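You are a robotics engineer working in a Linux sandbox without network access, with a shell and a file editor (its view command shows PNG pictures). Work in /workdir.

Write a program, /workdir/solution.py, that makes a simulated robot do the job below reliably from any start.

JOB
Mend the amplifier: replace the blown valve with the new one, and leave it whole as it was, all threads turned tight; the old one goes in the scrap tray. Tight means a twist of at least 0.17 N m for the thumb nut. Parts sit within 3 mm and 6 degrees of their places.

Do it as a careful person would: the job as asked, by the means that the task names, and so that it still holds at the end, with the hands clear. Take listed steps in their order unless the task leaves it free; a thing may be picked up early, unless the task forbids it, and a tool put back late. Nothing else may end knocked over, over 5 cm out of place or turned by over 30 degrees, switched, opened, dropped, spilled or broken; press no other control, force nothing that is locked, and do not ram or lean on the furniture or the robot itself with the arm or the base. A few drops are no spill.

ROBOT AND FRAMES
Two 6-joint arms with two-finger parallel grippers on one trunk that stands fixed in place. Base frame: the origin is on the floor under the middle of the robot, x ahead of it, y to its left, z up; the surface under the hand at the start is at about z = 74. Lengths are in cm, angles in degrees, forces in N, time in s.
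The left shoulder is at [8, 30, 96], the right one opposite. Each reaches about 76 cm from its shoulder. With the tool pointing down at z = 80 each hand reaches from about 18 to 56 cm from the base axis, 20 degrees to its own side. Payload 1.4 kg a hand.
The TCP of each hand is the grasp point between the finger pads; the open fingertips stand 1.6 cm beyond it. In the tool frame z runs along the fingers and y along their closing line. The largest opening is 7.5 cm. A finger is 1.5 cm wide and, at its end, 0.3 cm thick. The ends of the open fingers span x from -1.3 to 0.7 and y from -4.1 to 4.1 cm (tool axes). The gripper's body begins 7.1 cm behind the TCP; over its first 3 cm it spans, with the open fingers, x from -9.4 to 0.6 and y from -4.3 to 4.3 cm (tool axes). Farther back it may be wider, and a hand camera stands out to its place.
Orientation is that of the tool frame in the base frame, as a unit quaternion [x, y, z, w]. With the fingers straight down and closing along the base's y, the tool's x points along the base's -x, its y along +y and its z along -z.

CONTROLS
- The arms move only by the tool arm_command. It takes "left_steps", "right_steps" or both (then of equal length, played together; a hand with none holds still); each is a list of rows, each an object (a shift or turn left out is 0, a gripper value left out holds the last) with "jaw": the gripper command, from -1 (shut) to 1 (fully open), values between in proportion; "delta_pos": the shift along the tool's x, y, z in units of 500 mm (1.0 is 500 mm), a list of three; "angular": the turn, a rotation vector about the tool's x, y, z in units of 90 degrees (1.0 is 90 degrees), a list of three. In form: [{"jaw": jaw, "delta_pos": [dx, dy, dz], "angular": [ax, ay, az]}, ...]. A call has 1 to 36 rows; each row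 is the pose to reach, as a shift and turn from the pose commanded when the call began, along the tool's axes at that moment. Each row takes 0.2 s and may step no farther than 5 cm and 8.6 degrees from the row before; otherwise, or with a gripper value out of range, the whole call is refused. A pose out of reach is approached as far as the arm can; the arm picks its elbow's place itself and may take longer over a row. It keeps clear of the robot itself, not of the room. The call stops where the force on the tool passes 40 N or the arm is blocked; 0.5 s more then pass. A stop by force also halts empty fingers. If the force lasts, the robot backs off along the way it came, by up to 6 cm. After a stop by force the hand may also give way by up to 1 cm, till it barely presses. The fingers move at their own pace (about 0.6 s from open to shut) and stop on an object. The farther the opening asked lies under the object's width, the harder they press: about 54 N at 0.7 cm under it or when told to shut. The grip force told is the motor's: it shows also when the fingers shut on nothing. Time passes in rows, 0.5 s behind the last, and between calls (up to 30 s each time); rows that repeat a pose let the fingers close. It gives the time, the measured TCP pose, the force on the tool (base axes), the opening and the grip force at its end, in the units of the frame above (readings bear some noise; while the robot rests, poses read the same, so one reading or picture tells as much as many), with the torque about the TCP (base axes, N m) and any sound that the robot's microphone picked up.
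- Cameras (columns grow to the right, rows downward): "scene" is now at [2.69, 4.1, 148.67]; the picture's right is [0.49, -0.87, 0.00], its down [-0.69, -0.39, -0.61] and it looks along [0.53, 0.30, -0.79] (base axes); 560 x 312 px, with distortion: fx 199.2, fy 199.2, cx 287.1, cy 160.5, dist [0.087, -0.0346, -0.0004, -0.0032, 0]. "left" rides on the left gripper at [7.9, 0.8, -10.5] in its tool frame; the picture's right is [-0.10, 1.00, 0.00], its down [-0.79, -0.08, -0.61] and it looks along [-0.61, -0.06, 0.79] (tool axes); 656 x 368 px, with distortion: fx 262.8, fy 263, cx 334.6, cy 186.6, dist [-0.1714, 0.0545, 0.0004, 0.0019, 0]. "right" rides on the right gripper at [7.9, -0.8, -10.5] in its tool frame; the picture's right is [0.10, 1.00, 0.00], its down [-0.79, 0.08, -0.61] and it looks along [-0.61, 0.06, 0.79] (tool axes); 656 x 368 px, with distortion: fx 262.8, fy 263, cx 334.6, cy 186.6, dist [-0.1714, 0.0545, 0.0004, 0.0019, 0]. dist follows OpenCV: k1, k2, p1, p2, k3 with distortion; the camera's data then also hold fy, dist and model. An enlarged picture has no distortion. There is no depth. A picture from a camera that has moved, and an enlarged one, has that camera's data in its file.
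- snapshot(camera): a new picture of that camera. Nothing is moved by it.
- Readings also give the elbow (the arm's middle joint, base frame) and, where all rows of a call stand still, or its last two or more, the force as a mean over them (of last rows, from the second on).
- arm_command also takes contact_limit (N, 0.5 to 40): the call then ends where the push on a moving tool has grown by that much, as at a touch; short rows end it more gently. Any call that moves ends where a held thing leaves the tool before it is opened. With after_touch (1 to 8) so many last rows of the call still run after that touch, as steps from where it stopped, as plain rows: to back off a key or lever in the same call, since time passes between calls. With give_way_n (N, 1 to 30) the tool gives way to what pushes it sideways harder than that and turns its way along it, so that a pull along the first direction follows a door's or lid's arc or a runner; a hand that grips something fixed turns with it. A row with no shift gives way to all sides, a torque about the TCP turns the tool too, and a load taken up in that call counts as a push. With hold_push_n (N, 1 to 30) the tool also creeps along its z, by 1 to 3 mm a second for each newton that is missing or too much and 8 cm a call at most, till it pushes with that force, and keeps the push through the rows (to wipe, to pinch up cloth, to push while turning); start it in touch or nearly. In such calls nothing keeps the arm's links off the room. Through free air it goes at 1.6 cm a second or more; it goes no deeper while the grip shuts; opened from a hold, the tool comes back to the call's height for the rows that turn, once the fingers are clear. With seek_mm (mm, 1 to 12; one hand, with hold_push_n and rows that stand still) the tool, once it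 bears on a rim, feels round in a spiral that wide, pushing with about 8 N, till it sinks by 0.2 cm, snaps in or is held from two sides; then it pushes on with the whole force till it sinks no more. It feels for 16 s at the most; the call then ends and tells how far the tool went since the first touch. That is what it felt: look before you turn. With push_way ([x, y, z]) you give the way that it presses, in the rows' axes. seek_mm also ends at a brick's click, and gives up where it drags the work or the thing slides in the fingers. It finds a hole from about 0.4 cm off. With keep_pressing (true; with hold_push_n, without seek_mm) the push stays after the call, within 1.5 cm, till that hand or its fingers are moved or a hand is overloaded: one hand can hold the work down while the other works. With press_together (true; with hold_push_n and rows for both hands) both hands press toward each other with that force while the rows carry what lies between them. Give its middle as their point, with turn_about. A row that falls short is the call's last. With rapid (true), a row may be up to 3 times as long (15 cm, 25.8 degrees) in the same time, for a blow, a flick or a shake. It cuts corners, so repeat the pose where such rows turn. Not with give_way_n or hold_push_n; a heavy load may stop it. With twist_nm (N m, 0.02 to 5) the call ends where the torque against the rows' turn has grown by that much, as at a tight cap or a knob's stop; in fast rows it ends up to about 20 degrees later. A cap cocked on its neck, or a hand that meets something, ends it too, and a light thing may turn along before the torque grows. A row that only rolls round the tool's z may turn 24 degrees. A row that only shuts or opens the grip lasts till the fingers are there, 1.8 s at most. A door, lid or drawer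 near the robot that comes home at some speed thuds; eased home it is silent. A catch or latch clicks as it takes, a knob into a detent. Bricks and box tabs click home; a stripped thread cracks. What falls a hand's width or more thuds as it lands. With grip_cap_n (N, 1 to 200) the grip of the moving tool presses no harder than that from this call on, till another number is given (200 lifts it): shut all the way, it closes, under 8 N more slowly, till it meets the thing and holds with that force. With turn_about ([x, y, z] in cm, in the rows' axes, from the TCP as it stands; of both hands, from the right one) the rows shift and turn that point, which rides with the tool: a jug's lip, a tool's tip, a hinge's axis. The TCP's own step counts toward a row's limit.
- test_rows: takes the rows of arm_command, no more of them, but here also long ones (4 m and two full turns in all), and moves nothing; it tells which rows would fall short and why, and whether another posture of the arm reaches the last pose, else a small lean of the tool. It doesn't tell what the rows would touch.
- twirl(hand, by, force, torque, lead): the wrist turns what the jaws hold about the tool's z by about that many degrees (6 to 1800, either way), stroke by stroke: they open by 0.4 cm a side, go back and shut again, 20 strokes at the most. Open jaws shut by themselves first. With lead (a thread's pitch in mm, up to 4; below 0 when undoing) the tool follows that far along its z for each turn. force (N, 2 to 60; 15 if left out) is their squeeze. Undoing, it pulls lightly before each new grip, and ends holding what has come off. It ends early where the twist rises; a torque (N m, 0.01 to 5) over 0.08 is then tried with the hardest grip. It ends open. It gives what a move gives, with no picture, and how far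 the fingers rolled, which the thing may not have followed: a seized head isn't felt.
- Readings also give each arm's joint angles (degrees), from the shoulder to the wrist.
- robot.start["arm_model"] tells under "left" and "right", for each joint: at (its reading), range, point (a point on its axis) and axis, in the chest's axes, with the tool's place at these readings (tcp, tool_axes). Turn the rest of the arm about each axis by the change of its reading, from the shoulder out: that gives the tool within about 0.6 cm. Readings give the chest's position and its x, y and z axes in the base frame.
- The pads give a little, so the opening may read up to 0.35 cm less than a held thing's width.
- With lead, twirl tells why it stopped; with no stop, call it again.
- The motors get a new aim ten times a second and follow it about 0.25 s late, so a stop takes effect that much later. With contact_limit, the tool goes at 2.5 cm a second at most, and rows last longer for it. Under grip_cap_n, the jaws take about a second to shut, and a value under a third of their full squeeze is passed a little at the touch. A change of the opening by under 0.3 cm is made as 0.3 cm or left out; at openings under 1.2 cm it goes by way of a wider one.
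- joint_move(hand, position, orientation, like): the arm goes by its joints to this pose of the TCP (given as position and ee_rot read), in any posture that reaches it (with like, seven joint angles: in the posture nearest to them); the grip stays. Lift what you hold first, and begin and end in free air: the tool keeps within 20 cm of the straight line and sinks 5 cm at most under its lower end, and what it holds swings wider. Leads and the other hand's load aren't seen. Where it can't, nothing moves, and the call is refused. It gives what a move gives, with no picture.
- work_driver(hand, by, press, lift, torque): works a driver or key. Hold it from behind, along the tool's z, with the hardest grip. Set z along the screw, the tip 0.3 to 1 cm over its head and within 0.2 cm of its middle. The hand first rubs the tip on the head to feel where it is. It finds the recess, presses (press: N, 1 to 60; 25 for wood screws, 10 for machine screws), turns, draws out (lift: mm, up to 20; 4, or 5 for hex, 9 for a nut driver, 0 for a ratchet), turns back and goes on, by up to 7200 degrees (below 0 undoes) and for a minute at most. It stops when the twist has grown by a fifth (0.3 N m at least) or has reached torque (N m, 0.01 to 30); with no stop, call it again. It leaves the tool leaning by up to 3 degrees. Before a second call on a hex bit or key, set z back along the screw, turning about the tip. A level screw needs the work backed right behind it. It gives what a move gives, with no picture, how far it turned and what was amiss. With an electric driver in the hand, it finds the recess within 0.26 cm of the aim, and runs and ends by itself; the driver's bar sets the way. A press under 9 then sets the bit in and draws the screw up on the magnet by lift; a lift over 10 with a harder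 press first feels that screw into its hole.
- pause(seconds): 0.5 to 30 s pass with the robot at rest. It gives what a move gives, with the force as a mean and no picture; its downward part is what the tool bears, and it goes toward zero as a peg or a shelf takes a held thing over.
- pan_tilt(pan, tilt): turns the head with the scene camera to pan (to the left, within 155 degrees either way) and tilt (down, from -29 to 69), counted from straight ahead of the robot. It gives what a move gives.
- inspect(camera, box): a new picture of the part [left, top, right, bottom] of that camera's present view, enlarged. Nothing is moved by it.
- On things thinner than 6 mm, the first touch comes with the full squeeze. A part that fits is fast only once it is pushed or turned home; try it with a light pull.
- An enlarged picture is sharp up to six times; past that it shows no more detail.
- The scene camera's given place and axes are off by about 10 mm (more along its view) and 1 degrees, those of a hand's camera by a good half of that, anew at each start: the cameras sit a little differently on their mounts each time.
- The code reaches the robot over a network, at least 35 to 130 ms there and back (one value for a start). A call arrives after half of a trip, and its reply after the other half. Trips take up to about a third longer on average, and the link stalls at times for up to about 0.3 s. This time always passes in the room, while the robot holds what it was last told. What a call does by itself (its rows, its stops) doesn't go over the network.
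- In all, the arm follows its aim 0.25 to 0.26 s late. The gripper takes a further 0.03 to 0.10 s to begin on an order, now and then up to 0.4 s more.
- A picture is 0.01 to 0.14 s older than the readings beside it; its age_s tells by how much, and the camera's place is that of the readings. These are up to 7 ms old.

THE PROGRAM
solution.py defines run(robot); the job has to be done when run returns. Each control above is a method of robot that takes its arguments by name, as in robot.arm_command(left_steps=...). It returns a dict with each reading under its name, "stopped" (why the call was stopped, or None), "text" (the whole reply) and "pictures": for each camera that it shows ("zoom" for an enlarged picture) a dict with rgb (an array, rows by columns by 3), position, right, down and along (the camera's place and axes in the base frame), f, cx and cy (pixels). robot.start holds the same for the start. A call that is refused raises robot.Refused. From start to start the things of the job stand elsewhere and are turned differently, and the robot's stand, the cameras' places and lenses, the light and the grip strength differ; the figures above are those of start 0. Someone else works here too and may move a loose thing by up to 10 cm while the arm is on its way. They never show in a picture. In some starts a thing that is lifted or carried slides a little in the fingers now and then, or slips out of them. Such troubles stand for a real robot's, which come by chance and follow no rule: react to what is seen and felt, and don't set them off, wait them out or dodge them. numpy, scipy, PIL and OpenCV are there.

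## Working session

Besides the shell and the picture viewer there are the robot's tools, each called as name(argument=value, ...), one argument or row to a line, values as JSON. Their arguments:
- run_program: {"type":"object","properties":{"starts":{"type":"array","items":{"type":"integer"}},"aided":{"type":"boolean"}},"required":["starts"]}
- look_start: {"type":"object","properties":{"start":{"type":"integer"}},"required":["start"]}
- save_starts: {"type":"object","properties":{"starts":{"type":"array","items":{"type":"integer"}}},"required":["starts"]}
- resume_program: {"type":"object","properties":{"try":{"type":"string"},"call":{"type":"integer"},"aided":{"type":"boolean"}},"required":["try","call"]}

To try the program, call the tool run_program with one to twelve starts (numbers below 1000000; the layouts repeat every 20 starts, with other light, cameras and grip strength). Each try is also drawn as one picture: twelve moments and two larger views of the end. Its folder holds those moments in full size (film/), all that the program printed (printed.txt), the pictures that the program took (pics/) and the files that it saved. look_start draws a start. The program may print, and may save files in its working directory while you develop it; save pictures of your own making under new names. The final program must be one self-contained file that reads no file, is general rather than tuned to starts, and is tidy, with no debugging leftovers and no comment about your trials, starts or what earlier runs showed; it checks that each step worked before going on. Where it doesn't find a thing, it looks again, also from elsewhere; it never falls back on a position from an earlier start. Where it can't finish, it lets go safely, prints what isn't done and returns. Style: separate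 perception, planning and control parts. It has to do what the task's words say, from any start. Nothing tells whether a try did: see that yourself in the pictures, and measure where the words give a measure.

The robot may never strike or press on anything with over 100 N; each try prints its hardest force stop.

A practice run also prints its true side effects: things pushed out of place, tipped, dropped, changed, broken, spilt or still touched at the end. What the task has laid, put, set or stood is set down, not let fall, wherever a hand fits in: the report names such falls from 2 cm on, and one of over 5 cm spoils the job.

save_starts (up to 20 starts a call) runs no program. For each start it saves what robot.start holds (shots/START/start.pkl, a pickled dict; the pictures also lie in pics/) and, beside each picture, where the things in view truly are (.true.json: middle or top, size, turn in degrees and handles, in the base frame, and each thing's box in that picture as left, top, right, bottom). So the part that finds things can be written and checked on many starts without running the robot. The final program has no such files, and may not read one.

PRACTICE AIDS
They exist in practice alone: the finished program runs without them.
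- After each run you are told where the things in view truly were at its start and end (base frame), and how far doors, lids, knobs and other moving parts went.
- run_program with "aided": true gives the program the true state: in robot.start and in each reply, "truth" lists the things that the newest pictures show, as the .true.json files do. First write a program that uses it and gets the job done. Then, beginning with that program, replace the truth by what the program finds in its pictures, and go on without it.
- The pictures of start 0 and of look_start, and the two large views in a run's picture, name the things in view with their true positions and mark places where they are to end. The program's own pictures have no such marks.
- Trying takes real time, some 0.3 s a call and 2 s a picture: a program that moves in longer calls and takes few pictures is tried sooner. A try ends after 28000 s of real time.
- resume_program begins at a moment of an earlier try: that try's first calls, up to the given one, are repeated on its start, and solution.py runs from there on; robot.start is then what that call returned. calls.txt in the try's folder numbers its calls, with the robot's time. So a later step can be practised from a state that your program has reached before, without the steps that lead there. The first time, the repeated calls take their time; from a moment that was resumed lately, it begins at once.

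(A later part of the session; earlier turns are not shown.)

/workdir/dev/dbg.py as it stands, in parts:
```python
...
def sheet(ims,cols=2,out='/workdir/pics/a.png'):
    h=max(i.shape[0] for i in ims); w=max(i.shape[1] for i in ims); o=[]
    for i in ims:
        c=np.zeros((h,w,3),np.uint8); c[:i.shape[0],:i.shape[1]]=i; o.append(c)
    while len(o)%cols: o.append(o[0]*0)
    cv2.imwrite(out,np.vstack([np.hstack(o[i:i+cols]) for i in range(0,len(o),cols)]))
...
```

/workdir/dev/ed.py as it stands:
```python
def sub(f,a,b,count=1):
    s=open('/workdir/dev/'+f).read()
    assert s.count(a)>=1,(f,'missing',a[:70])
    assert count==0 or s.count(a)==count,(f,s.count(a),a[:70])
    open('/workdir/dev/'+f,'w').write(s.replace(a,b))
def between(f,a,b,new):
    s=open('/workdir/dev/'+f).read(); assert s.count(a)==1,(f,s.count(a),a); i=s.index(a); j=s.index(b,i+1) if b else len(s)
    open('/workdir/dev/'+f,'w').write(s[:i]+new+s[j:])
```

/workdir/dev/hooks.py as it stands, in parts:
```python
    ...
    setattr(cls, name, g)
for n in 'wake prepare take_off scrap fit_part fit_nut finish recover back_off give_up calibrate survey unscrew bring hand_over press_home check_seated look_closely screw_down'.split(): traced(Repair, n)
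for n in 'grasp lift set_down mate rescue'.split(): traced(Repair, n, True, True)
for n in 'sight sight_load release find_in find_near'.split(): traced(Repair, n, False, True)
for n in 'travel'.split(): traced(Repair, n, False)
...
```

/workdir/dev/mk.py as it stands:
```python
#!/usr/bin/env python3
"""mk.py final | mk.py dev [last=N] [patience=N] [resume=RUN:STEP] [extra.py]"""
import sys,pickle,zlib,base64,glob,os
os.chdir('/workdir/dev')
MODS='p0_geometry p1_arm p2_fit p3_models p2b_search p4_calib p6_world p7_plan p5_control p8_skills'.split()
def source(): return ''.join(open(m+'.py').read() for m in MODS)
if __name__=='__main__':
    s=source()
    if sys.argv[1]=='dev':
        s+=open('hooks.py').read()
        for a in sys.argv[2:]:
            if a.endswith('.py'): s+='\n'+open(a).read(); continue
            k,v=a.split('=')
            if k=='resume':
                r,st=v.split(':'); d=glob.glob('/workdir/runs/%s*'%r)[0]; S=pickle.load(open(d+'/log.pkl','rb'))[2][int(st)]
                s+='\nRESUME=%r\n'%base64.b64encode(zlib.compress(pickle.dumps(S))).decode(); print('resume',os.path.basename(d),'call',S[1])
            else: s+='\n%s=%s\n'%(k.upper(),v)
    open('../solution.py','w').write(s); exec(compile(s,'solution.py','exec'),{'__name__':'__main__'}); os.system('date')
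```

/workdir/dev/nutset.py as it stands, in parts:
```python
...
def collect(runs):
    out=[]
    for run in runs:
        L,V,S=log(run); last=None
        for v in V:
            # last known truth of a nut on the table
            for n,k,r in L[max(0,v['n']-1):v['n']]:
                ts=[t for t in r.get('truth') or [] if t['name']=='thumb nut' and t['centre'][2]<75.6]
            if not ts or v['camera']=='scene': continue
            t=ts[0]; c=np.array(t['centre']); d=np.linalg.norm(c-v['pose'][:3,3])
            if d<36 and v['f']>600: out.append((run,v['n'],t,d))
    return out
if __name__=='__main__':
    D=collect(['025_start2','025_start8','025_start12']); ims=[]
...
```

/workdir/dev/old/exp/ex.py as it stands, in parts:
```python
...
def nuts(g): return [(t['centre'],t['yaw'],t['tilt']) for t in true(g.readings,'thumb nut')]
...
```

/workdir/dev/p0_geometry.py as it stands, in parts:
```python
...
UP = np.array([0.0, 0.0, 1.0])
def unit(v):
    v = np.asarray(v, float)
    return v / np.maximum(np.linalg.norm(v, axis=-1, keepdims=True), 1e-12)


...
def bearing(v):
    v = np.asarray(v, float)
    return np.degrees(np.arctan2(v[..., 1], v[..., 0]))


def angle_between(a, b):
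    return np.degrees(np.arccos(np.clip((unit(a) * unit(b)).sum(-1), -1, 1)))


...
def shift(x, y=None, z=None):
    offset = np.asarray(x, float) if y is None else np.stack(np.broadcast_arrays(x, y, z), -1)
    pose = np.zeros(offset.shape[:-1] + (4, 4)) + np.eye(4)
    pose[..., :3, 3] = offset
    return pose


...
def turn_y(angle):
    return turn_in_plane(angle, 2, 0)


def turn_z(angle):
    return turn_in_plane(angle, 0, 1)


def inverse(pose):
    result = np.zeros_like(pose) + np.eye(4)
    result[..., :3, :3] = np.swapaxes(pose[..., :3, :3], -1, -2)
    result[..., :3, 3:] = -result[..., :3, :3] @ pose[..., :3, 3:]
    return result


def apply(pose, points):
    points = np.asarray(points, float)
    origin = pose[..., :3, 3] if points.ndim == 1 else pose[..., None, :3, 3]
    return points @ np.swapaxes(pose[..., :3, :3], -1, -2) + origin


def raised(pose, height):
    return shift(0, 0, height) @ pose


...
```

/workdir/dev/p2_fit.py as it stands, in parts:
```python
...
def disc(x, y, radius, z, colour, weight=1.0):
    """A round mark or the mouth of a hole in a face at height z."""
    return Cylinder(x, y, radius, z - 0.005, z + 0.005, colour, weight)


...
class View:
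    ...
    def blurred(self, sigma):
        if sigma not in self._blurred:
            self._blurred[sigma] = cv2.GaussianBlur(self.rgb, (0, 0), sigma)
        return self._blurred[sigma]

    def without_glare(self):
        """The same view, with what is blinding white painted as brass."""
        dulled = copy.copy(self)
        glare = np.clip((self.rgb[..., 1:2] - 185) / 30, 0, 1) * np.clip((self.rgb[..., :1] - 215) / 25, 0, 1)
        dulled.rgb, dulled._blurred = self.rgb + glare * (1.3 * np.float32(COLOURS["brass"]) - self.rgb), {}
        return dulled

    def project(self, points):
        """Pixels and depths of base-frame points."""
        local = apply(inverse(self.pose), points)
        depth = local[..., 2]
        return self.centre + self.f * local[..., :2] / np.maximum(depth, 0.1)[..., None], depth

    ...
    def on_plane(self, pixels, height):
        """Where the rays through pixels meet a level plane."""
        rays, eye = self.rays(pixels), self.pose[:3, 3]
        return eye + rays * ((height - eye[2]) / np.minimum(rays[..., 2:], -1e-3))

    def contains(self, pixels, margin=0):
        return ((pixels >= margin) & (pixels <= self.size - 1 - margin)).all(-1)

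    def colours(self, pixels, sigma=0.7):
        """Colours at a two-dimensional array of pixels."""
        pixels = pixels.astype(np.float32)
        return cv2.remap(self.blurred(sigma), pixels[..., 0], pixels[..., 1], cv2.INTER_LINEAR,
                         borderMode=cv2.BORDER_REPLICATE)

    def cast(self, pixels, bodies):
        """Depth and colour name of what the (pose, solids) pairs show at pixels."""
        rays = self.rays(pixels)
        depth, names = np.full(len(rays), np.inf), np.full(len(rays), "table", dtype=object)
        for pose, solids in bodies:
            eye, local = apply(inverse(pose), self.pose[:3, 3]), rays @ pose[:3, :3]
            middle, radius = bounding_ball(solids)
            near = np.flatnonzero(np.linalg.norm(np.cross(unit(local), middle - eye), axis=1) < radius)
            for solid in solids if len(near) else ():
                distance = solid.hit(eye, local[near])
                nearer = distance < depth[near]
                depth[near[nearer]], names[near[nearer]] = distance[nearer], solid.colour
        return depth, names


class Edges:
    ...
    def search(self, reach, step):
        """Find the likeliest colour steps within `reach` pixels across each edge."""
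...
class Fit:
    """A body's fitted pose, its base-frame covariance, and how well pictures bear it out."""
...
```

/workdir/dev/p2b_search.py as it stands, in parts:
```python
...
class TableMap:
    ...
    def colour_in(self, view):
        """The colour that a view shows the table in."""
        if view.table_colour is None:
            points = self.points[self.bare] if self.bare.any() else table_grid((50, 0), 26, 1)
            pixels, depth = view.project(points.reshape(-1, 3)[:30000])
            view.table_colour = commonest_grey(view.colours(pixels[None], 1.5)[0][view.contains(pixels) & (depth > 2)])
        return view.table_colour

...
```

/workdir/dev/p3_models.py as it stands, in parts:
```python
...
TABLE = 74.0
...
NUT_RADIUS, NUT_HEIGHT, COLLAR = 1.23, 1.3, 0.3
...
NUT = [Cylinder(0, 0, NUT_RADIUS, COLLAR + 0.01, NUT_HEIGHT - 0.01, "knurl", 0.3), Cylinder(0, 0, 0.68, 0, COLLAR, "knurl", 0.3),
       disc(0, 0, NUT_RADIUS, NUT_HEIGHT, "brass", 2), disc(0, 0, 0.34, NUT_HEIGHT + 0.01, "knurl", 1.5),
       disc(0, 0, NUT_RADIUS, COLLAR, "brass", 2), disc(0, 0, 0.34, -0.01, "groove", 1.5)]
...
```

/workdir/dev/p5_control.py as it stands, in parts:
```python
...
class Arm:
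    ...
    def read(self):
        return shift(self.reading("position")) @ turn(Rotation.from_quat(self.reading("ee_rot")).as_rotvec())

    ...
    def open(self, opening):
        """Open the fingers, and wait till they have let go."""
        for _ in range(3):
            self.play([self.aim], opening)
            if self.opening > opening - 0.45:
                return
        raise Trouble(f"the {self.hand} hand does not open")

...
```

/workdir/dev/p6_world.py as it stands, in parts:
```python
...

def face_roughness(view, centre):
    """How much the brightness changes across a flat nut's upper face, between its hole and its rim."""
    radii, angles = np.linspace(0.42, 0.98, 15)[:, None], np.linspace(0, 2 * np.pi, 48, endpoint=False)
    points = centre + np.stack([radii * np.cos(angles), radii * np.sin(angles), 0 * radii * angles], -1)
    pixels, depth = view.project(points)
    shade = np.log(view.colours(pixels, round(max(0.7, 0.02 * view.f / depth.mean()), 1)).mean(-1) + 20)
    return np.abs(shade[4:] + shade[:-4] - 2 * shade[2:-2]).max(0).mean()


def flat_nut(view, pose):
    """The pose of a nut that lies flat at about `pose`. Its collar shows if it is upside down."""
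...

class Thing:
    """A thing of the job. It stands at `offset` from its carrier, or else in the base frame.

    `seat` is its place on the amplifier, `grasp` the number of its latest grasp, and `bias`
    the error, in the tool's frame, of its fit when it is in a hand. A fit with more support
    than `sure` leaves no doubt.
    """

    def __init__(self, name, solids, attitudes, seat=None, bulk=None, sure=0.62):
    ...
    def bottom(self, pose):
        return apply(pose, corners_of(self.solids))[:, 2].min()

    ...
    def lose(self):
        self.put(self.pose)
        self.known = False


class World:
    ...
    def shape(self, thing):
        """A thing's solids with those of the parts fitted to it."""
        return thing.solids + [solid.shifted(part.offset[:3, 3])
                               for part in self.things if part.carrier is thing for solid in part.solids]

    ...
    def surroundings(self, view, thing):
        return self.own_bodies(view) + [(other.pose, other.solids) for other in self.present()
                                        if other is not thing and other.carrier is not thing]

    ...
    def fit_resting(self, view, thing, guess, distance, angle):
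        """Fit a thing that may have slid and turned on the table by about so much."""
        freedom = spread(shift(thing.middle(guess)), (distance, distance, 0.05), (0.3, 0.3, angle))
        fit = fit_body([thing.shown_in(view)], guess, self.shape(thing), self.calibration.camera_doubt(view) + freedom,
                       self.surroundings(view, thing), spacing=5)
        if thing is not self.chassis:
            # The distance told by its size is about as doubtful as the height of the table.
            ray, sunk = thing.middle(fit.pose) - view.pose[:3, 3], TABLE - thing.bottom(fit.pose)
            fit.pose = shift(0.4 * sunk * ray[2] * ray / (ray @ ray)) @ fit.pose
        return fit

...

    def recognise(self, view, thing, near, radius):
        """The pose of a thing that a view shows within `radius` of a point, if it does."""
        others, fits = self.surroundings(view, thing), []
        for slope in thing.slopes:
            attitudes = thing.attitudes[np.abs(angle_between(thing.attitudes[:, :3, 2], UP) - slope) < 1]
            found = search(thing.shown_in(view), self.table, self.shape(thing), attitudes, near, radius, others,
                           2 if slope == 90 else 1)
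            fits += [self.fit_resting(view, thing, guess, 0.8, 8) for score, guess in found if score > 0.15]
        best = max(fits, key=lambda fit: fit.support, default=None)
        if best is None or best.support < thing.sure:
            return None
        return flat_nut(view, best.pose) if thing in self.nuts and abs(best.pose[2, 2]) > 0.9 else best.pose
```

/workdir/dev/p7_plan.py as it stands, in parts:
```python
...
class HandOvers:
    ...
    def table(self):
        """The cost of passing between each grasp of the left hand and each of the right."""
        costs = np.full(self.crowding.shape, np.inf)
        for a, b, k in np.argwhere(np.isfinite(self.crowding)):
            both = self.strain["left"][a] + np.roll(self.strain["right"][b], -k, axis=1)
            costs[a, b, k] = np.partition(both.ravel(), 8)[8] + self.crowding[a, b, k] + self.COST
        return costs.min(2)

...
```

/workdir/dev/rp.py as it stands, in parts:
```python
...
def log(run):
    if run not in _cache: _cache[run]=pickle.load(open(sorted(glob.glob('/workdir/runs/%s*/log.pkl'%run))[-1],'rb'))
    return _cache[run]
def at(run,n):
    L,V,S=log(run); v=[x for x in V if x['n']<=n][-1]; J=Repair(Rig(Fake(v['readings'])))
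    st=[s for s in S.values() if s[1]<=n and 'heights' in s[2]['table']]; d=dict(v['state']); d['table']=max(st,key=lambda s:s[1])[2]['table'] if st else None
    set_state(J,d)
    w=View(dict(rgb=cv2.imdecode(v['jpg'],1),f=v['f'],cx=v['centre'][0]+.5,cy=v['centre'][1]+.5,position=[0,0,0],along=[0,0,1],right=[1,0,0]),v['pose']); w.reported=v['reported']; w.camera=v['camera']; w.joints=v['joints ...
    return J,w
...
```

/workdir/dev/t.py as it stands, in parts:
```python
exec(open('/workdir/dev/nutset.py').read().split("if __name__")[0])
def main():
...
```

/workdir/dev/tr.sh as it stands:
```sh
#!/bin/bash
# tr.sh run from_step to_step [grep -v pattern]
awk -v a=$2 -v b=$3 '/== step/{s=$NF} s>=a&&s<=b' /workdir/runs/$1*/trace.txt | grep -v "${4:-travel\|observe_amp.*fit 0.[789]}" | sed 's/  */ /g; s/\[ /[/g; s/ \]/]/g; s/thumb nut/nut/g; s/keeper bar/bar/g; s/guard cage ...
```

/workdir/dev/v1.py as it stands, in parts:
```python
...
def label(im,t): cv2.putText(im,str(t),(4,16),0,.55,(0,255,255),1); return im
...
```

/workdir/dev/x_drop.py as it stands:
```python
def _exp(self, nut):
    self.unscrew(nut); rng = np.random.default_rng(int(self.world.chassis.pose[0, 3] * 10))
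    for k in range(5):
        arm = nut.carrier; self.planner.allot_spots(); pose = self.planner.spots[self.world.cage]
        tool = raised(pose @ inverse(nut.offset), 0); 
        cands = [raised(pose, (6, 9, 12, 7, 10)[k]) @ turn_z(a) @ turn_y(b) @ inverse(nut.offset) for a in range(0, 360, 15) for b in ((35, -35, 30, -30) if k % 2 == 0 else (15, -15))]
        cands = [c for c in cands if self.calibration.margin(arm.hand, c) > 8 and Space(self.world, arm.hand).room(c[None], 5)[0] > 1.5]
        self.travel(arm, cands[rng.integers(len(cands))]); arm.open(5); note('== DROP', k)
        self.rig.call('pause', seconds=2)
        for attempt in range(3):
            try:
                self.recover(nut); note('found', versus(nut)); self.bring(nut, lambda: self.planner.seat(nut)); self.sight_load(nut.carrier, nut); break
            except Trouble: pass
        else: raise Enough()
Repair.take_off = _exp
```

View /workdir/pics/a.png

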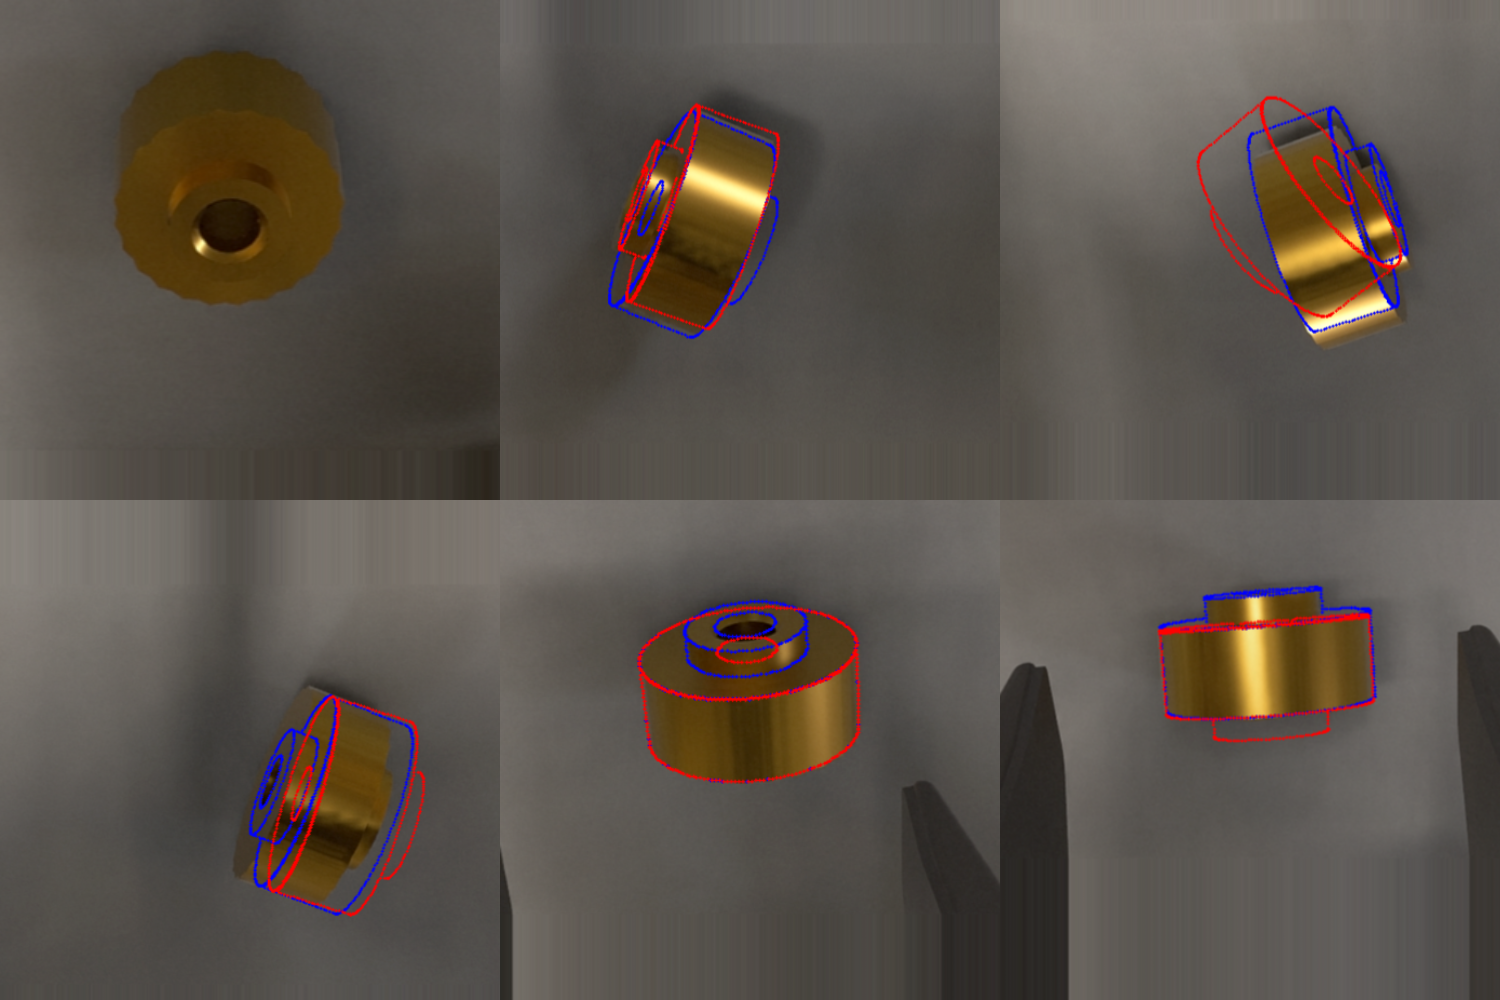

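```bash
cd /workdir/dev; export OMP_NUM_THREADS=1; cat > e1.py <<'E'
exec(open('ed.py').read())
sub('p6_world.py','''def face_roughness(view, centre):''','''def brass_patch(view, table_colour, near, radius):
    """A mask of the patch that shows most brass within `radius` of a point."""
    rgb = view.without_glare().blurred(1.0) / table_colour
    brass = rgb[..., 1] - rgb[..., 2] > 0.19 * (rgb[..., 1] + rgb[..., 2] + 0.1)
    patches = ndimage.label(ndimage.binary_fill_holes(ndimage.binary_opening(brass, iterations=2)))[0]
    around = view.outline(shift(near), [disc(0, 0, radius, 0, "brass")])
    return patches == 1 + np.bincount(patches[around], minlength=2)[1:].argmax()


def fit_outline(view, patch, solids, poses):
    """Slide a body level onto a patch, from whichever of some poses covers it best."""
    def middle(mask):
        moments = cv2.moments(mask.astype(np.uint8))
        return view.on_plane(np.array([moments["m10"], moments["m01"]]) / max(moments["m00"], 1), TABLE + 1)

    best, goal = Fit(poses[0]), middle(patch)
    for pose in poses if patch.any() else ():
        pose = shift(*(goal - pose[:3, 3])[:2], 0) @ pose
        pose = shift(goal - middle(view.outline(pose, solids))) @ pose
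        outline = view.outline(pose, solids)
        support = ((outline & patch).sum() / (outline | patch).sum()) ** 2
        if support > best.support:
            best = Fit(pose, support=support, amount=np.sqrt(patch.sum()))
    return best


def face_roughness(view, centre):''')
sub('p6_world.py','''        """Fit a thing that may have slid and turned on the table by about so much."""
''','''        """Fit a thing that may have slid and turned on the table by about so much."""
        if thing in self.nuts and guess[2, 2] < 0.9:
            patch = brass_patch(view, self.table.colour_in(view), thing.middle(guess), 3 * distance)
            return fit_outline(view, patch, NUT, shift(guess[:3, 3]) @ turn_z(angle * np.arange(-6, 7)) @ rotation_only(guess))
''')
between('p6_world.py','''    def recognise(self''','''XXXX''','') if 0 else None
s=open('p6_world.py').read(); i=s.index('    def recognise(self')
s=s[:i]+'''    def recognise_nut(self, view, nut, near, radius):
        attitudes = shift(0, 0, TABLE) @ np.concatenate([nut.attitudes, turn_z(7.5) @ nut.attitudes])
        fit = fit_outline(view, brass_patch(view, self.table.colour_in(view), near, radius), NUT, attitudes)
        if fit.support < 0.5:
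            return None
        return flat_nut(view, fit.pose) if abs(fit.pose[2, 2]) > 0.9 else fit.pose

    def recognise(self, view, thing, near, radius):
        """The pose of a thing that a view shows within `radius` of a point, if it does."""
        if thing in self.nuts:
            return self.recognise_nut(view, thing, near, radius)
        others, fits = self.surroundings(view, thing), []
        for slope in thing.slopes:
            attitudes = thing.attitudes[np.abs(angle_between(thing.attitudes[:, :3, 2], UP) - slope) < 1]
            found = search(view, self.table, self.shape(thing), attitudes, near, radius, others, 2 if slope > 45 else 1)
            fits += [self.fit_resting(view, thing, guess, 0.8, 8) for score, guess in found if score > 0.15]
        best = max(fits, key=lambda fit: fit.support, default=None)
        return best.pose if best and best.support > thing.sure else None
'''
s=s.replace('''shift(guess[:3, 3]) @ turn_z(angle * np.arange(-6, 7)) @ rotation_only(guess))''','''turn_z(angle * np.arange(-6, 7)) @ guess)''')
open('p6_world.py','w').write(s)
sub('p2_fit.py','''    def cast(self, pixels, bodies):''','''    def outline(self, pose, solids):
        """A mask of the pixels that a body covers."""
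        mask = np.zeros(self.rgb.shape[:2], np.uint8)
        for solid in solids:
            pixels = np.rint(self.project(apply(pose, solid.corners))[0]).astype(np.int32)
            cv2.fillConvexPoly(mask, cv2.convexHull(pixels), 1)
        return mask > 0

    def cast(self, pixels, bodies):''')
E
git -C /workdir/dev log 2>/dev/null | head -1; cat ed.py; cp p6_world.py old/p6_before_outline.py; python3 e1.py; sed -n '/def recognise(self/,$p' old/p6_before_outline.py | grep -n "slope == 90"
cat > nut2.py <<'E'
exec(open('/workdir/dev/nutset.py').read().split("if __name__")[0])
def main(runs):
  D=collect(runs); ims=[]; _fo=fit_outline; last=[]
  def fo(v,p,*a):
      f=_fo(v,p,*a); last[:]=[f,p]; return f
  globals()['fit_outline']=fo
  for r,n,t,d in D:
    J,w=at(r,n); W=J.world; nut=W.nuts[0]; c=np.array(t['centre'])
    px=w.project(c)[0]
    if not w.contains(px,10): continue
    nut.lose(); t0=time.time()
    p=W.recognise(w,nut,c,2.5); b,patch=last
    rough=face_roughness(w,apply(b.pose,(0,0,NUT_HEIGHT if b.pose[2,2]>0 else COLLAR))) if b and abs(b.pose[2,2])>.9 else 0
    got=None if p is None else round(angle_between(p[:3,2],UP))
    print(r[9:],n,'true',t['tilt'],t['yaw'] if t['tilt']==90 else '','got',got,'' if got!=90 else round(bearing(p[:3,2])),'rough %.3f sup %.2f %.1fs'%(rough,b.support,time.time()-t0),'' if got is not None and abs(got-t['tilt'])<5 else '<<<<<')
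    if t['tilt']==90 or got is None or abs(got-t['tilt'])>5:
      im=(255*(w.rgb/255)**.8).astype(np.uint8)[...,::-1].copy()
      for m,col in ((patch,(0,255,0)),(w.outline(b.pose,NUT),(255,0,0))): cv2.drawContours(im,cv2.findContours(m.astype(np.uint8),0,1)[0],-1,col,1)
      h=2.4*w.f/d; ims.append(cv2.resize(cv2.getRectSubPix(im,(int(2*h),int(2*h)),tuple(px)),(260,260),interpolation=cv2.INTER_AREA)); cv2.putText(ims[-1],'%s %d'%(r[9:],n),(2,12),0,0.42,(255,0,0),1)
  sheet(ims[:18],6)
main(sys.argv[1:])
E
for r in 2 8 12; do python3 nut2.py 025_start$r; cp ../pics/a.png ../pics/n$r.png; done 2>&1 | awk '{printf "%s | ", $0; if (NR%2==0) print ""}'
```

```text
def sub(f,a,b,count=1):
    s=open('/workdir/dev/'+f).read()
    assert s.count(a)>=1,(f,'missing',a[:70])
    assert count==0 or s.count(a)==count,(f,s.count(a),a[:70])
    open('/workdir/dev/'+f,'w').write(s.replace(a,b))
def between(f,a,b,new):
    s=open('/workdir/dev/'+f).read(); assert s.count(a)==1,(f,s.count(a),a); i=s.index(a); j=s.index(b,i+1) if b else len(s)
    open('/workdir/dev/'+f,'w').write(s[:i]+new+s[j:])
7:                           2 if slope == 90 else 1)
2 106 true 180  got 180  rough 0.357 sup 0.93 0.1s  | 2 112 true 180  got 180  rough 0.360 sup 0.92 0.1s  | 
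2 126 true 180  got 180  rough 0.340 sup 0.93 0.1s  | 2 154 true 90 -104.0 got 90 -15 rough 0.000 sup 0.76 0.1s  | 
2 156 true 90 -104.0 got 90 -15 rough 0.000 sup 0.79 0.1s  | 2 202 true 90 -104.0 got 90 -7 rough 0.000 sup 0.60 0.1s  | 
2 205 true 90 -104.0 got 90 -15 rough 0.000 sup 0.76 0.1s  | 2 254 true 90 -104.0 got 90 -15 rough 0.000 sup 0.76 0.1s  | 
2 260 true 90 -104.0 got 90 165 rough 0.000 sup 0.90 0.1s  | 2 277 true 90 -91.0 got 90 0 rough 0.000 sup 0.93 0.1s  | 
2 290 true 90 -91.0 got 90 180 rough 0.000 sup 0.91 0.1s  | 2 296 true 90 -91.0 got 90 0 rough 0.000 sup 0.81 0.1s  | 
8 105 true 0  got 0  rough 0.049 sup 0.90 0.1s  | 8 111 true 0  got 0  rough 0.035 sup 0.90 0.1s  | 
8 151 true 180  got 180  rough 0.345 sup 0.92 0.1s  | 8 157 true 180  got 180  rough 0.429 sup 0.92 0.1s  | 
8 183 true 0  got 0  rough 0.027 sup 0.91 0.1s  | 8 185 true 0  got 0  rough 0.031 sup 0.90 0.1s  | 
8 191 true 0  got 0  rough 0.045 sup 0.80 0.1s  | 8 217 true 180  got 180  rough 0.325 sup 0.93 0.1s  | 
8 223 true 180  got 180  rough 0.304 sup 0.96 0.1s  | 8 238 true 180  got 180  rough 0.338 sup 0.93 0.1s  | 
8 244 true 180  got 180  rough 0.473 sup 0.93 0.1s  | 8 271 true 180  got 180  rough 0.337 sup 0.94 0.1s  | 
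8 277 true 180  got 180  rough 0.303 sup 0.92 0.1s  | Traceback (most recent call last): | 
  File "/workdir/dev/nut2.py", line 21, in <module> |     main(sys.argv[1:]) | 
    ~~~~^^^^^^^^^^^^^^ |   File "/workdir/dev/nut2.py", line 20, in main | 
    sheet(ims[:18],6) |     ~~~~~^^^^^^^^^^^^ | 
  File "<string>", line 15, in sheet | ValueError: max() iterable argument is empty | 
12 104 true 0  got 0  rough 0.059 sup 0.93 0.1s  | 12 110 true 0  got 0  rough 0.013 sup 0.90 0.1s  | 
12 141 true 0  got 0  rough 0.052 sup 0.93 0.1s  | 12 147 true 0  got 0  rough 0.012 sup 0.91 0.1s  | 
12 163 true 0  got 0  rough 0.055 sup 0.93 0.1s  | 12 169 true 0  got 0  rough 0.011 sup 0.90 0.1s  | 
Traceback (most recent call last): |   File "/workdir/dev/nut2.py", line 21, in <module> | 
  File "/workdir/dev/nut2.py", line 20, in main |     sheet(ims[:18],6) | 
    ~~~~~^^^^^^^^^^^^ |   File "<string>", line 15, in sheet | 
ValueError: max() iterable argument is empty | 
```

View /workdir/pics/n2.png

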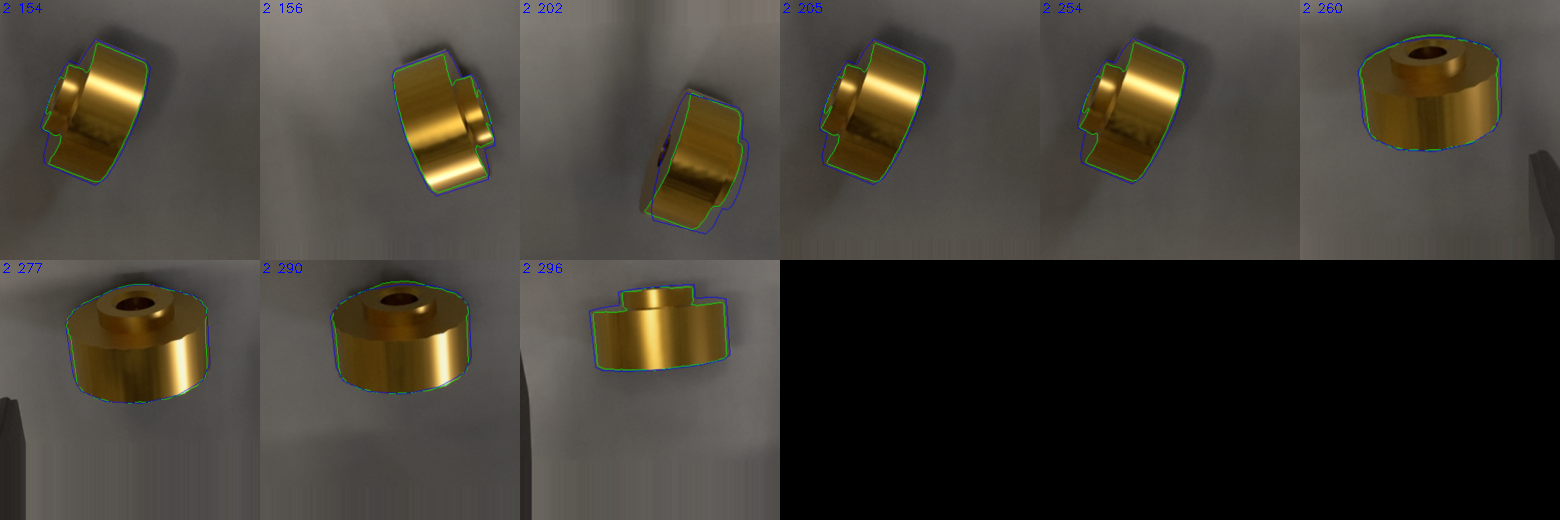

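```bash
cd /workdir/dev; export OMP_NUM_THREADS=1; cat > e1.py <<'E'
exec(open('ed.py').read())
between('p6_world.py','def face_roughness(view, centre):','class Thing:','''def face_roughness(view, pose):
    """How much the brightness changes across a nut's top, between its hole and its rim."""
    radii, angles = np.linspace(0.42, 0.98, 15)[:, None], np.linspace(0, 2 * np.pi, 48, endpoint=False)
    points = np.stack(np.broadcast_arrays(radii * np.cos(angles), radii * np.sin(angles), NUT_HEIGHT), -1)
    pixels, depth = view.project(apply(pose, points))
    shade = np.log(view.colours(pixels, round(max(0.7, 0.02 * view.f / depth.mean()), 1)).mean(-1) + 20)
    return np.abs(shade[4:] + shade[:-4] - 2 * shade[2:-2]).max(0).mean()


def right_way_round(view, pose):
    """A nut's pose, turned over if need be. The face that shows is plain unless it bears the collar."""
    facing = unit(apply(inverse(pose), view.pose[:3, 3]))[2]
    if abs(facing) < 0.42:
        return pose
    over = shift(0, 0, NUT_HEIGHT + COLLAR) @ turn_y(180)
    top_shown = pose if facing > 0 else pose @ over
    return top_shown if face_roughness(view, top_shown) < 0.15 else top_shown @ over


''')
between('p6_world.py','    def recognise_nut(','    def recognise(self','''    def recognise_nut(self, view, nut, near, radius):
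        patch = brass_patch(view, self.table.colour_in(view), near, radius)
        fit = fit_outline(view, patch, NUT, raised(np.concatenate([nut.attitudes, turn_z(7.5) @ nut.attitudes]), TABLE))
        if fit.support < 0.52:
            return None
        pose = right_way_round(view, fit.pose)
        return fit_outline(view, patch, NUT, [raised(pose, TABLE - nut.bottom(pose))]).pose

''')
sub('p6_world.py','> 0.19 * (rgb','> 0.17 * (rgb')
sub('nut2.py','''rough=face_roughness(w,apply(b.pose,(0,0,NUT_HEIGHT if b.pose[2,2]>0 else COLLAR))) if b and abs(b.pose[2,2])>.9 else 0''','rough=R[0]')
sub('nut2.py','''  globals()['fit_outline']=fo''','''  globals()['fit_outline']=fo; R=[0]; _fr=face_roughness
  def fr(*a): R[0]=_fr(*a); return R[0]
  globals()['face_roughness']=fr''')
sub('nut2.py','nut.lose(); t0','R[0]=0; nut.lose(); t0')
sub('nut2.py','  sheet(ims[:18],6)','  if ims: sheet(ims[:18],6)')
sub('nutset.py',"if not ts or v['camera']=='scene': continue","if not ts or (v['camera']=='scene')!=bool(os.environ.get('FAR')): continue")
sub('nutset.py',"if d<36 and v['f']>600","if (d<36 or os.environ.get('FAR')) and v['f']>600")
E
python3 e1.py; for r in 2 8 12; do python3 nut2.py 025_start$r; done 2>&1 | awk '{printf "%s | ", $0; if (NR%2==0) print ""}'; echo; echo FAR;  for r in 2 8 12; do FAR=1 python3 nut2.py 025_start$r; done 2>&1 | awk '{printf "%s | ", $0; if (NR%2==0) print ""}'
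```

```text
2 106 true 180  got 180  rough 0.344 sup 0.91 0.1s  | 2 112 true 180  got 180  rough 0.361 sup 0.92 0.1s  | 
2 126 true 180  got 180  rough 0.340 sup 0.93 0.1s  | 2 154 true 90 -104.0 got 90 -15 rough 0.000 sup 0.78 0.1s  | 
2 156 true 90 -104.0 got 90 -15 rough 0.000 sup 0.81 0.1s  | 2 202 true 90 -104.0 got 90 -7 rough 0.000 sup 0.62 0.1s  | 
2 205 true 90 -104.0 got 90 -15 rough 0.000 sup 0.78 0.1s  | 2 254 true 90 -104.0 got 90 -15 rough 0.000 sup 0.77 0.1s  | 
2 260 true 90 -104.0 got 90 -15 rough 0.247 sup 0.89 0.1s  | 2 277 true 90 -91.0 got 90 0 rough 0.000 sup 0.94 0.1s  | 
2 290 true 90 -91.0 got 90 0 rough 0.228 sup 0.91 0.1s  | 2 296 true 90 -91.0 got 90 0 rough 0.000 sup 0.83 0.1s  | 
8 105 true 0  got 0  rough 0.048 sup 0.90 0.1s  | 8 111 true 0  got 0  rough 0.035 sup 0.90 0.1s  | 
8 151 true 180  got 180  rough 0.353 sup 0.92 0.1s  | 8 157 true 180  got 180  rough 0.427 sup 0.93 0.1s  | 
8 183 true 0  got 0  rough 0.029 sup 0.84 0.1s  | 8 185 true 0  got 0  rough 0.031 sup 0.89 0.1s  | 
8 191 true 0  got 0  rough 0.048 sup 0.78 0.1s  | 8 217 true 180  got 180  rough 0.325 sup 0.93 0.1s  | 
8 223 true 180  got 180  rough 0.308 sup 0.91 0.1s  | 8 238 true 180  got 180  rough 0.339 sup 0.93 0.1s  | 
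8 244 true 180  got 180  rough 0.474 sup 0.94 0.1s  | 8 271 true 180  got 180  rough 0.338 sup 0.94 0.1s  | 
8 277 true 180  got 180  rough 0.304 sup 0.93 0.1s  | 12 104 true 0  got 0  rough 0.059 sup 0.93 0.1s  | 
12 110 true 0  got 0  rough 0.012 sup 0.89 0.1s  | 12 141 true 0  got 0  rough 0.052 sup 0.93 0.1s  | 
12 147 true 0  got 0  rough 0.012 sup 0.90 0.1s  | 12 163 true 0  got 0  rough 0.055 sup 0.93 0.1s  | 
12 169 true 0  got 0  rough 0.011 sup 0.89 0.1s  | 
FAR
2 103 true 180  got 180  rough 0.251 sup 0.80 0.1s  | 2 104 true 180  got 180  rough 0.371 sup 0.87 0.0s  | 
2 121 true 180  got 180  rough 0.250 sup 0.80 0.1s  | 2 151 true 90 -104.0 got 90 158 rough 0.000 sup 0.76 0.0s  | 
2 152 true 90 -104.0 got 90 165 rough 0.000 sup 0.82 0.0s  | 2 200 true 90 -104.0 got 90 165 rough 0.000 sup 0.85 0.1s  | 
2 250 true 90 -104.0 got 90 158 rough 0.000 sup 0.78 0.0s  | 2 252 true 90 -104.0 got 90 -15 rough 0.000 sup 0.83 0.0s  | 
2 287 true 90 -91.0 got 90 180 rough 0.000 sup 0.77 0.0s  | 2 288 true 90 -91.0 got 90 -7 rough 0.000 sup 0.73 0.0s  | 
8 102 true 0  got 0  rough 0.040 sup 0.89 0.0s  | 8 103 true 0  got 0  rough 0.017 sup 0.91 0.0s  | 
8 134 true 180  got 90 -143 rough 0.034 sup 0.72 0.0s <<<<< | 8 135 true 180  got 90 -128 rough 0.054 sup 0.86 0.0s <<<<< | 
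8 142 true 180  got 90 -135 rough 0.051 sup 0.81 0.0s <<<<< | 8 149 true 180  got 180  rough 0.364 sup 0.89 0.0s  | 
8 180 true 0  got 0  rough 0.037 sup 0.87 0.0s  | 8 181 true 0  got 0  rough 0.023 sup 0.89 0.0s  | 
8 214 true 180  got 90 -120 rough 0.037 sup 0.78 0.0s <<<<< | 8 215 true 180  got 90 -128 rough 0.046 sup 0.83 0.0s <<<<< | 
8 235 true 180  got 90 -150 rough 0.038 sup 0.76 0.0s <<<<< | 8 236 true 180  got 90 -128 rough 0.046 sup 0.83 0.0s <<<<< | 
8 268 true 180  got 180  rough 0.175 sup 0.78 0.0s  | 8 269 true 180  got 180  rough 0.316 sup 0.86 0.0s  | 
12 102 true 0  got 0  rough 0.024 sup 0.92 0.0s  | 12 139 true 0  got 0  rough 0.031 sup 0.91 0.0s  | 
12 161 true 0  got 0  rough 0.024 sup 0.90 0.0s  | 
```

```bash
cd /workdir/dev; sed -i 's/for attempt in range(3)/for attempt in range(4)/; s/for k in range(5)/for k in range(4)/' x_drop.py; sed -i "s/'sight sight_load release find_in find_near'/'sight sight_load release find_in find_near look_closely'/" hooks.py; sed -i "s/check_seated look_closely screw_down/check_seated screw_down/" hooks.py; ./mk.py dev last=1 x_drop.py
```

```text
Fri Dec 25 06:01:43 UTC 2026
```

run_program(
  starts=[2,8,4,14],
  aided=true,
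)

```text
start 2: the program ran to its end; ended at 1283 s after 675 calls; force stops 0; side effects: va nut0 on the floor; picture: runs/027_start2/film.png
truly, at the start (base frame, cm): valve amplifier middle [50.6, 18.9, 82.6], turned -100.0 degrees; guard cage middle [46.8, 19.6, 85.7], turned -100.0 degrees; new valve middle [63.1, -8.2, 75.5], turned -149.0 degrees; valve shield middle [46.8, 19.6, 83.8], turned -100.0 degrees; thumb nut middle [48.0, 26.3, 90.6], turned -100.0 degrees; thumb nut middle [45.6, 12.9, 90.6], turned -100.0 degrees; scrap tray top [42.7, -10.8, 74.4], turned 90.0 degrees; transistor middle [44.7, -35.0, 74.7], turned -90.0 degrees; transistor middle [38.7, -41.2, 74.7], turned -90.0 degrees; white jack socket middle [50.7, -34.8, 74.7], turned -90.0 degrees; yellow potentiometer middle [44.7, -41.2, 75.7], turned -90.0 degrees; blue potentiometer middle [50.7, -41.2, 75.7], turned -90.0 degrees; black jack socket middle [56.7, -35.2, 74.7], turned -90.0 degrees; pedal battery middle [37.7, -48.2, 74.8], turned -90.0 degrees; scrap tray middle [42.7, -10.8, 75.5], turned -90.0 degrees; circuit board middle [49.2, -48.2, 75.6], turned -90.0 degrees
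truly, at the end (base frame, cm): valve amplifier middle [50.6, 18.9, 82.6], turned -100.0 degrees; guard cage middle [46.8, 19.6, 85.7], turned -100.0 degrees; new valve middle [63.1, -8.2, 75.5], turned -149.0 degrees; valve shield middle [46.8, 19.6, 83.8], turned -100.0 degrees; thumb nut middle [7.3, -2.3, 1.2], turned 92.0 degrees; thumb nut middle [45.6, 12.9, 90.6], turned -100.0 degrees; scrap tray top [42.7, -10.8, 74.4], turned 90.0 degrees; white jack socket middle [50.7, -34.8, 74.7], turned -90.0 degrees; transistor middle [44.7, -35.0, 74.7], turned -90.0 degrees; black jack socket middle [56.7, -35.2, 74.7], turned -90.0 degrees; yellow potentiometer middle [44.7, -41.2, 75.7], turned -90.0 degrees; blue potentiometer middle [50.7, -41.2, 75.7], turned -90.0 degrees; scrap tray middle [42.7, -10.8, 75.5], turned -90.0 degrees; red potentiometer middle [56.7, -41.2, 75.7], turned -90.0 degrees; valve stand middle [56.7, -10.2, 74.9], turned -90.0 degrees; circuit board middle [49.2, -48.2, 75.6], turned -90.0 degrees
enough

start 8: the program ran to its end; ended at 679 s after 371 calls; force stops 0; side effects: none; picture: runs/027_start8/film.png
truly, at the start (base frame, cm): valve amplifier middle [48.5, 28.4, 82.6], turned -79.0 degrees; guard cage middle [44.8, 27.7, 85.7], turned -79.0 degrees; new valve middle [62.8, 9.4, 75.6], turned -177.0 degrees; valve shield middle [44.8, 27.7, 83.8], turned -79.0 degrees; thumb nut middle [46.0, 21.0, 90.6], turned -79.0 degrees; scrap tray top [47.7, -5.8, 74.4], turned 90.0 degrees; transistor middle [43.7, -36.2, 74.7], turned -90.0 degrees; transistor middle [49.7, -30.0, 74.7], turned -90.0 degrees; yellow potentiometer middle [49.7, -36.2, 75.7], turned -90.0 degrees; pedal battery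 middle [42.7, -43.2, 74.8], turned -90.0 degrees; white jack socket middle [55.7, -29.8, 74.7], turned -90.0 degrees; blue potentiometer middle [55.7, -36.2, 75.7], turned -90.0 degrees; circuit board middle [54.2, -43.2, 75.6], turned -90.0 degrees; parts rest middle [54.2, -43.2, 74.6], turned -90.0 degrees; black jack socket middle [61.7, -30.2, 74.7], turned -90.0 degrees; red potentiometer middle [61.7, -36.2, 75.7], turned -90.0 degrees
truly, at the end (base frame, cm): valve amplifier middle [48.5, 28.4, 82.6], turned -79.0 degrees; guard cage middle [44.8, 27.7, 85.7], turned -79.0 degrees; new valve middle [62.8, 9.4, 75.6], turned -177.0 degrees; valve shield middle [44.8, 27.7, 83.8], turned -79.0 degrees; thumb nut middle [38.7, 30.8, 74.6], turned 60.0 degrees; thumb nut middle [46.0, 21.0, 90.6], turned -79.0 degrees; scrap tray top [47.7, -5.8, 74.4], turned 90.0 degrees; yellow potentiometer middle [49.7, -36.2, 75.7], turned -90.0 degrees; transistor middle [43.7, -36.2, 74.7], turned -90.0 degrees; transistor middle [49.7, -30.0, 74.7], turned -90.0 degrees; blue potentiometer middle [55.7, -36.2, 75.7], turned -90.0 degrees; circuit board middle [54.2, -43.2, 75.6], turned -90.0 degrees; white jack socket middle [55.7, -29.8, 74.7], turned -90.0 degrees; parts rest middle [54.2, -43.2, 74.6], turned -90.0 degrees; pedal battery middle [42.7, -43.2, 74.8], turned -90.0 degrees; red potentiometer middle [61.7, -36.2, 75.7], turned -90.0 degrees
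enough

start 4: the program ran to its end; ended at 1056 s after 663 calls; force stops 0; side effects: va nut0 is still touched; picture: runs/027_start4/film.png
truly, at the start (base frame, cm): valve amplifier middle [47.0, -12.7, 82.6], turned -173.0 degrees; guard cage middle [46.6, -9.0, 85.7], turned -173.0 degrees; new valve middle [42.4, -36.1, 75.6], turned -168.0 degrees; valve shield middle [46.6, -9.0, 83.8], turned -173.0 degrees; thumb nut middle [53.4, -8.2, 90.6], turned -173.0 degrees; thumb nut middle [39.8, -9.7, 90.6], turned -173.0 degrees; scrap tray top [22.6, -30.8, 74.4], turned 45.0 degrees; valve stand middle [32.9, -40.2, 74.9], turned -135.0 degrees; scrap tray middle [22.6, -30.8, 75.5], turned -135.0 degrees; leaflet middle [67.1, -39.8, 87.3], turned -142.0 degrees; black jack socket middle [15.2, -57.9, 74.7], turned -135.0 degrees; white jack socket middle [11.2, -53.4, 74.7], turned -135.0 degrees; red potentiometer middle [11.0, -62.2, 75.7], turned -135.0 degrees; blue potentiometer middle [6.7, -57.9, 75.7], turned -135.0 degrees
truly, at the end (base frame, cm): valve amplifier middle [47.0, -12.7, 82.6], turned -173.0 degrees; guard cage middle [46.6, -9.0, 85.7], turned -173.0 degrees; new valve middle [42.4, -36.1, 75.6], turned -168.0 degrees; valve shield middle [46.6, -9.0, 83.8], turned -173.0 degrees; thumb nut middle [40.4, -53.9, 78.5], turned -122.0 degrees; thumb nut middle [39.8, -9.7, 90.6], turned -173.0 degrees; scrap tray top [22.6, -30.8, 74.4], turned 45.0 degrees; valve stand middle [32.9, -40.2, 74.9], turned -135.0 degrees; scrap tray middle [22.6, -30.8, 75.5], turned -135.0 degrees; leaflet middle [67.1, -39.8, 87.3], turned -142.0 degrees; red potentiometer middle [11.0, -62.2, 75.7], turned -135.0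 degrees; blue potentiometer middle [6.7, -57.9, 75.7], turned -135.0 degrees; foot switch middle [8.3, -69.4, 76.0], turned -135.0 degrees; yellow potentiometer middle [2.5, -53.7, 75.7], turned -135.0 degrees; circuit board middle [0.7, -61.8, 75.6], turned -135.0 degrees; parts rest middle [0.7, -61.8, 74.6], turned -135.0 degrees
undone: [] time 1055.6

start 14: the program ran to its end; ended at 832 s after 370 calls; force stops 0; side effects: va nut0 on the floor; picture: runs/027_start14/film.png
truly, at the start (base frame, cm): valve amplifier middle [49.1, 7.7, 82.6], turned -109.0 degrees; guard cage middle [45.5, 9.0, 85.7], turned -109.0 degrees; new valve middle [65.2, 1.6, 75.6], turned -99.0 degrees; valve shield middle [45.5, 9.0, 83.8], turned -109.0 degrees; thumb nut middle [47.8, 15.4, 90.6], turned -109.0 degrees; thumb nut middle [43.3, 2.6, 90.6], turned -109.0 degrees; scrap tray top [52.7, -15.8, 74.4], turned 90.0 degrees; transistor middle [48.7, -46.2, 74.7], turned -90.0 degrees; scrap tray middle [52.7, -15.8, 75.5], turned -90.0 degrees; white jack socket middle [60.7, -39.8, 74.7], turned -90.0 degrees; pedal battery middle [47.7, -53.2, 74.8], turned -90.0 degrees; black jack socket middle [66.7, -40.2, 74.7], turned -90.0 degrees; circuit board middle [59.2, -53.2, 75.6], turned -90.0 degrees; parts rest middle [59.2, -53.2, 74.6], turned -90.0 degrees; valve stand middle [66.7, -15.2, 74.9], turned -90.0 degrees; pedal base middle [59.2, -64.0, 75.0], turned -90.0 degrees
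truly, at the end (base frame, cm): valve amplifier middle [49.1, 7.7, 82.6], turned -109.0 degrees; guard cage middle [45.5, 9.0, 85.7], turned -109.0 degrees; new valve middle [65.2, 1.6, 75.6], turned -99.0 degrees; valve shield middle [45.5, 9.0, 83.8], turned -109.0 degrees; thumb nut middle [8.7, 31.4, 0.6], turned -43.0 degrees; thumb nut middle [43.3, 2.6, 90.6], turned -109.0 degrees; scrap tray top [52.7, -15.8, 74.4], turned 90.0 degrees; scrap tray middle [52.7, -15.8, 75.5], turned -90.0 degrees; transistor middle [54.7, -40.0, 74.7], turned -90.0 degrees; white jack socket middle [60.7, -39.8, 74.7], turned -90.0 degrees; transistor middle [48.7, -46.2, 74.7], turned -90.0 degrees; yellow potentiometer middle [54.7, -46.2, 75.7], turned -90.0 degrees; valve stand middle [66.7, -15.2, 74.9], turned -90.0 degrees; blue potentiometer middle [60.7, -46.2, 75.7], turned -90.0 degrees; pedal battery middle [47.7, -53.2, 74.8], turned -90.0 degrees; red potentiometer middle [66.7, -46.2, 75.7], turned -90.0 degrees
enough
```

```bash
cd /workdir/dev; for s in 2 8 4 14; do echo "=== $s"; W=130 ./tr.sh 027_start${s}/ 1 1 "travel\|observe_amp\|stroke\|fit_\|close\|transfer\|survey\|back_off\|recover\|sight\|comes_off\|allot\|bring\|find_in\|lift\|grasp(\|set_down(\|-> True\|find_near(scene\|look_closely" | uniq -f2 | head -42; done
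```

```text
=== 2
=== 8
=== 4
=== 14awk: fatal: cannot open file `/workdir/runs/027_start2/*/trace.txt' for reading: No such file or directory
awk: fatal: cannot open file `/workdir/runs/027_start8/*/trace.txt' for reading: No such file or directory
awk: fatal: cannot open file `/workdir/runs/027_start4/*/trace.txt' for reading: No such file or directory
awk: fatal: cannot open file `/workdir/runs/027_start14/*/trace.txt' for reading: No such file or directory
```

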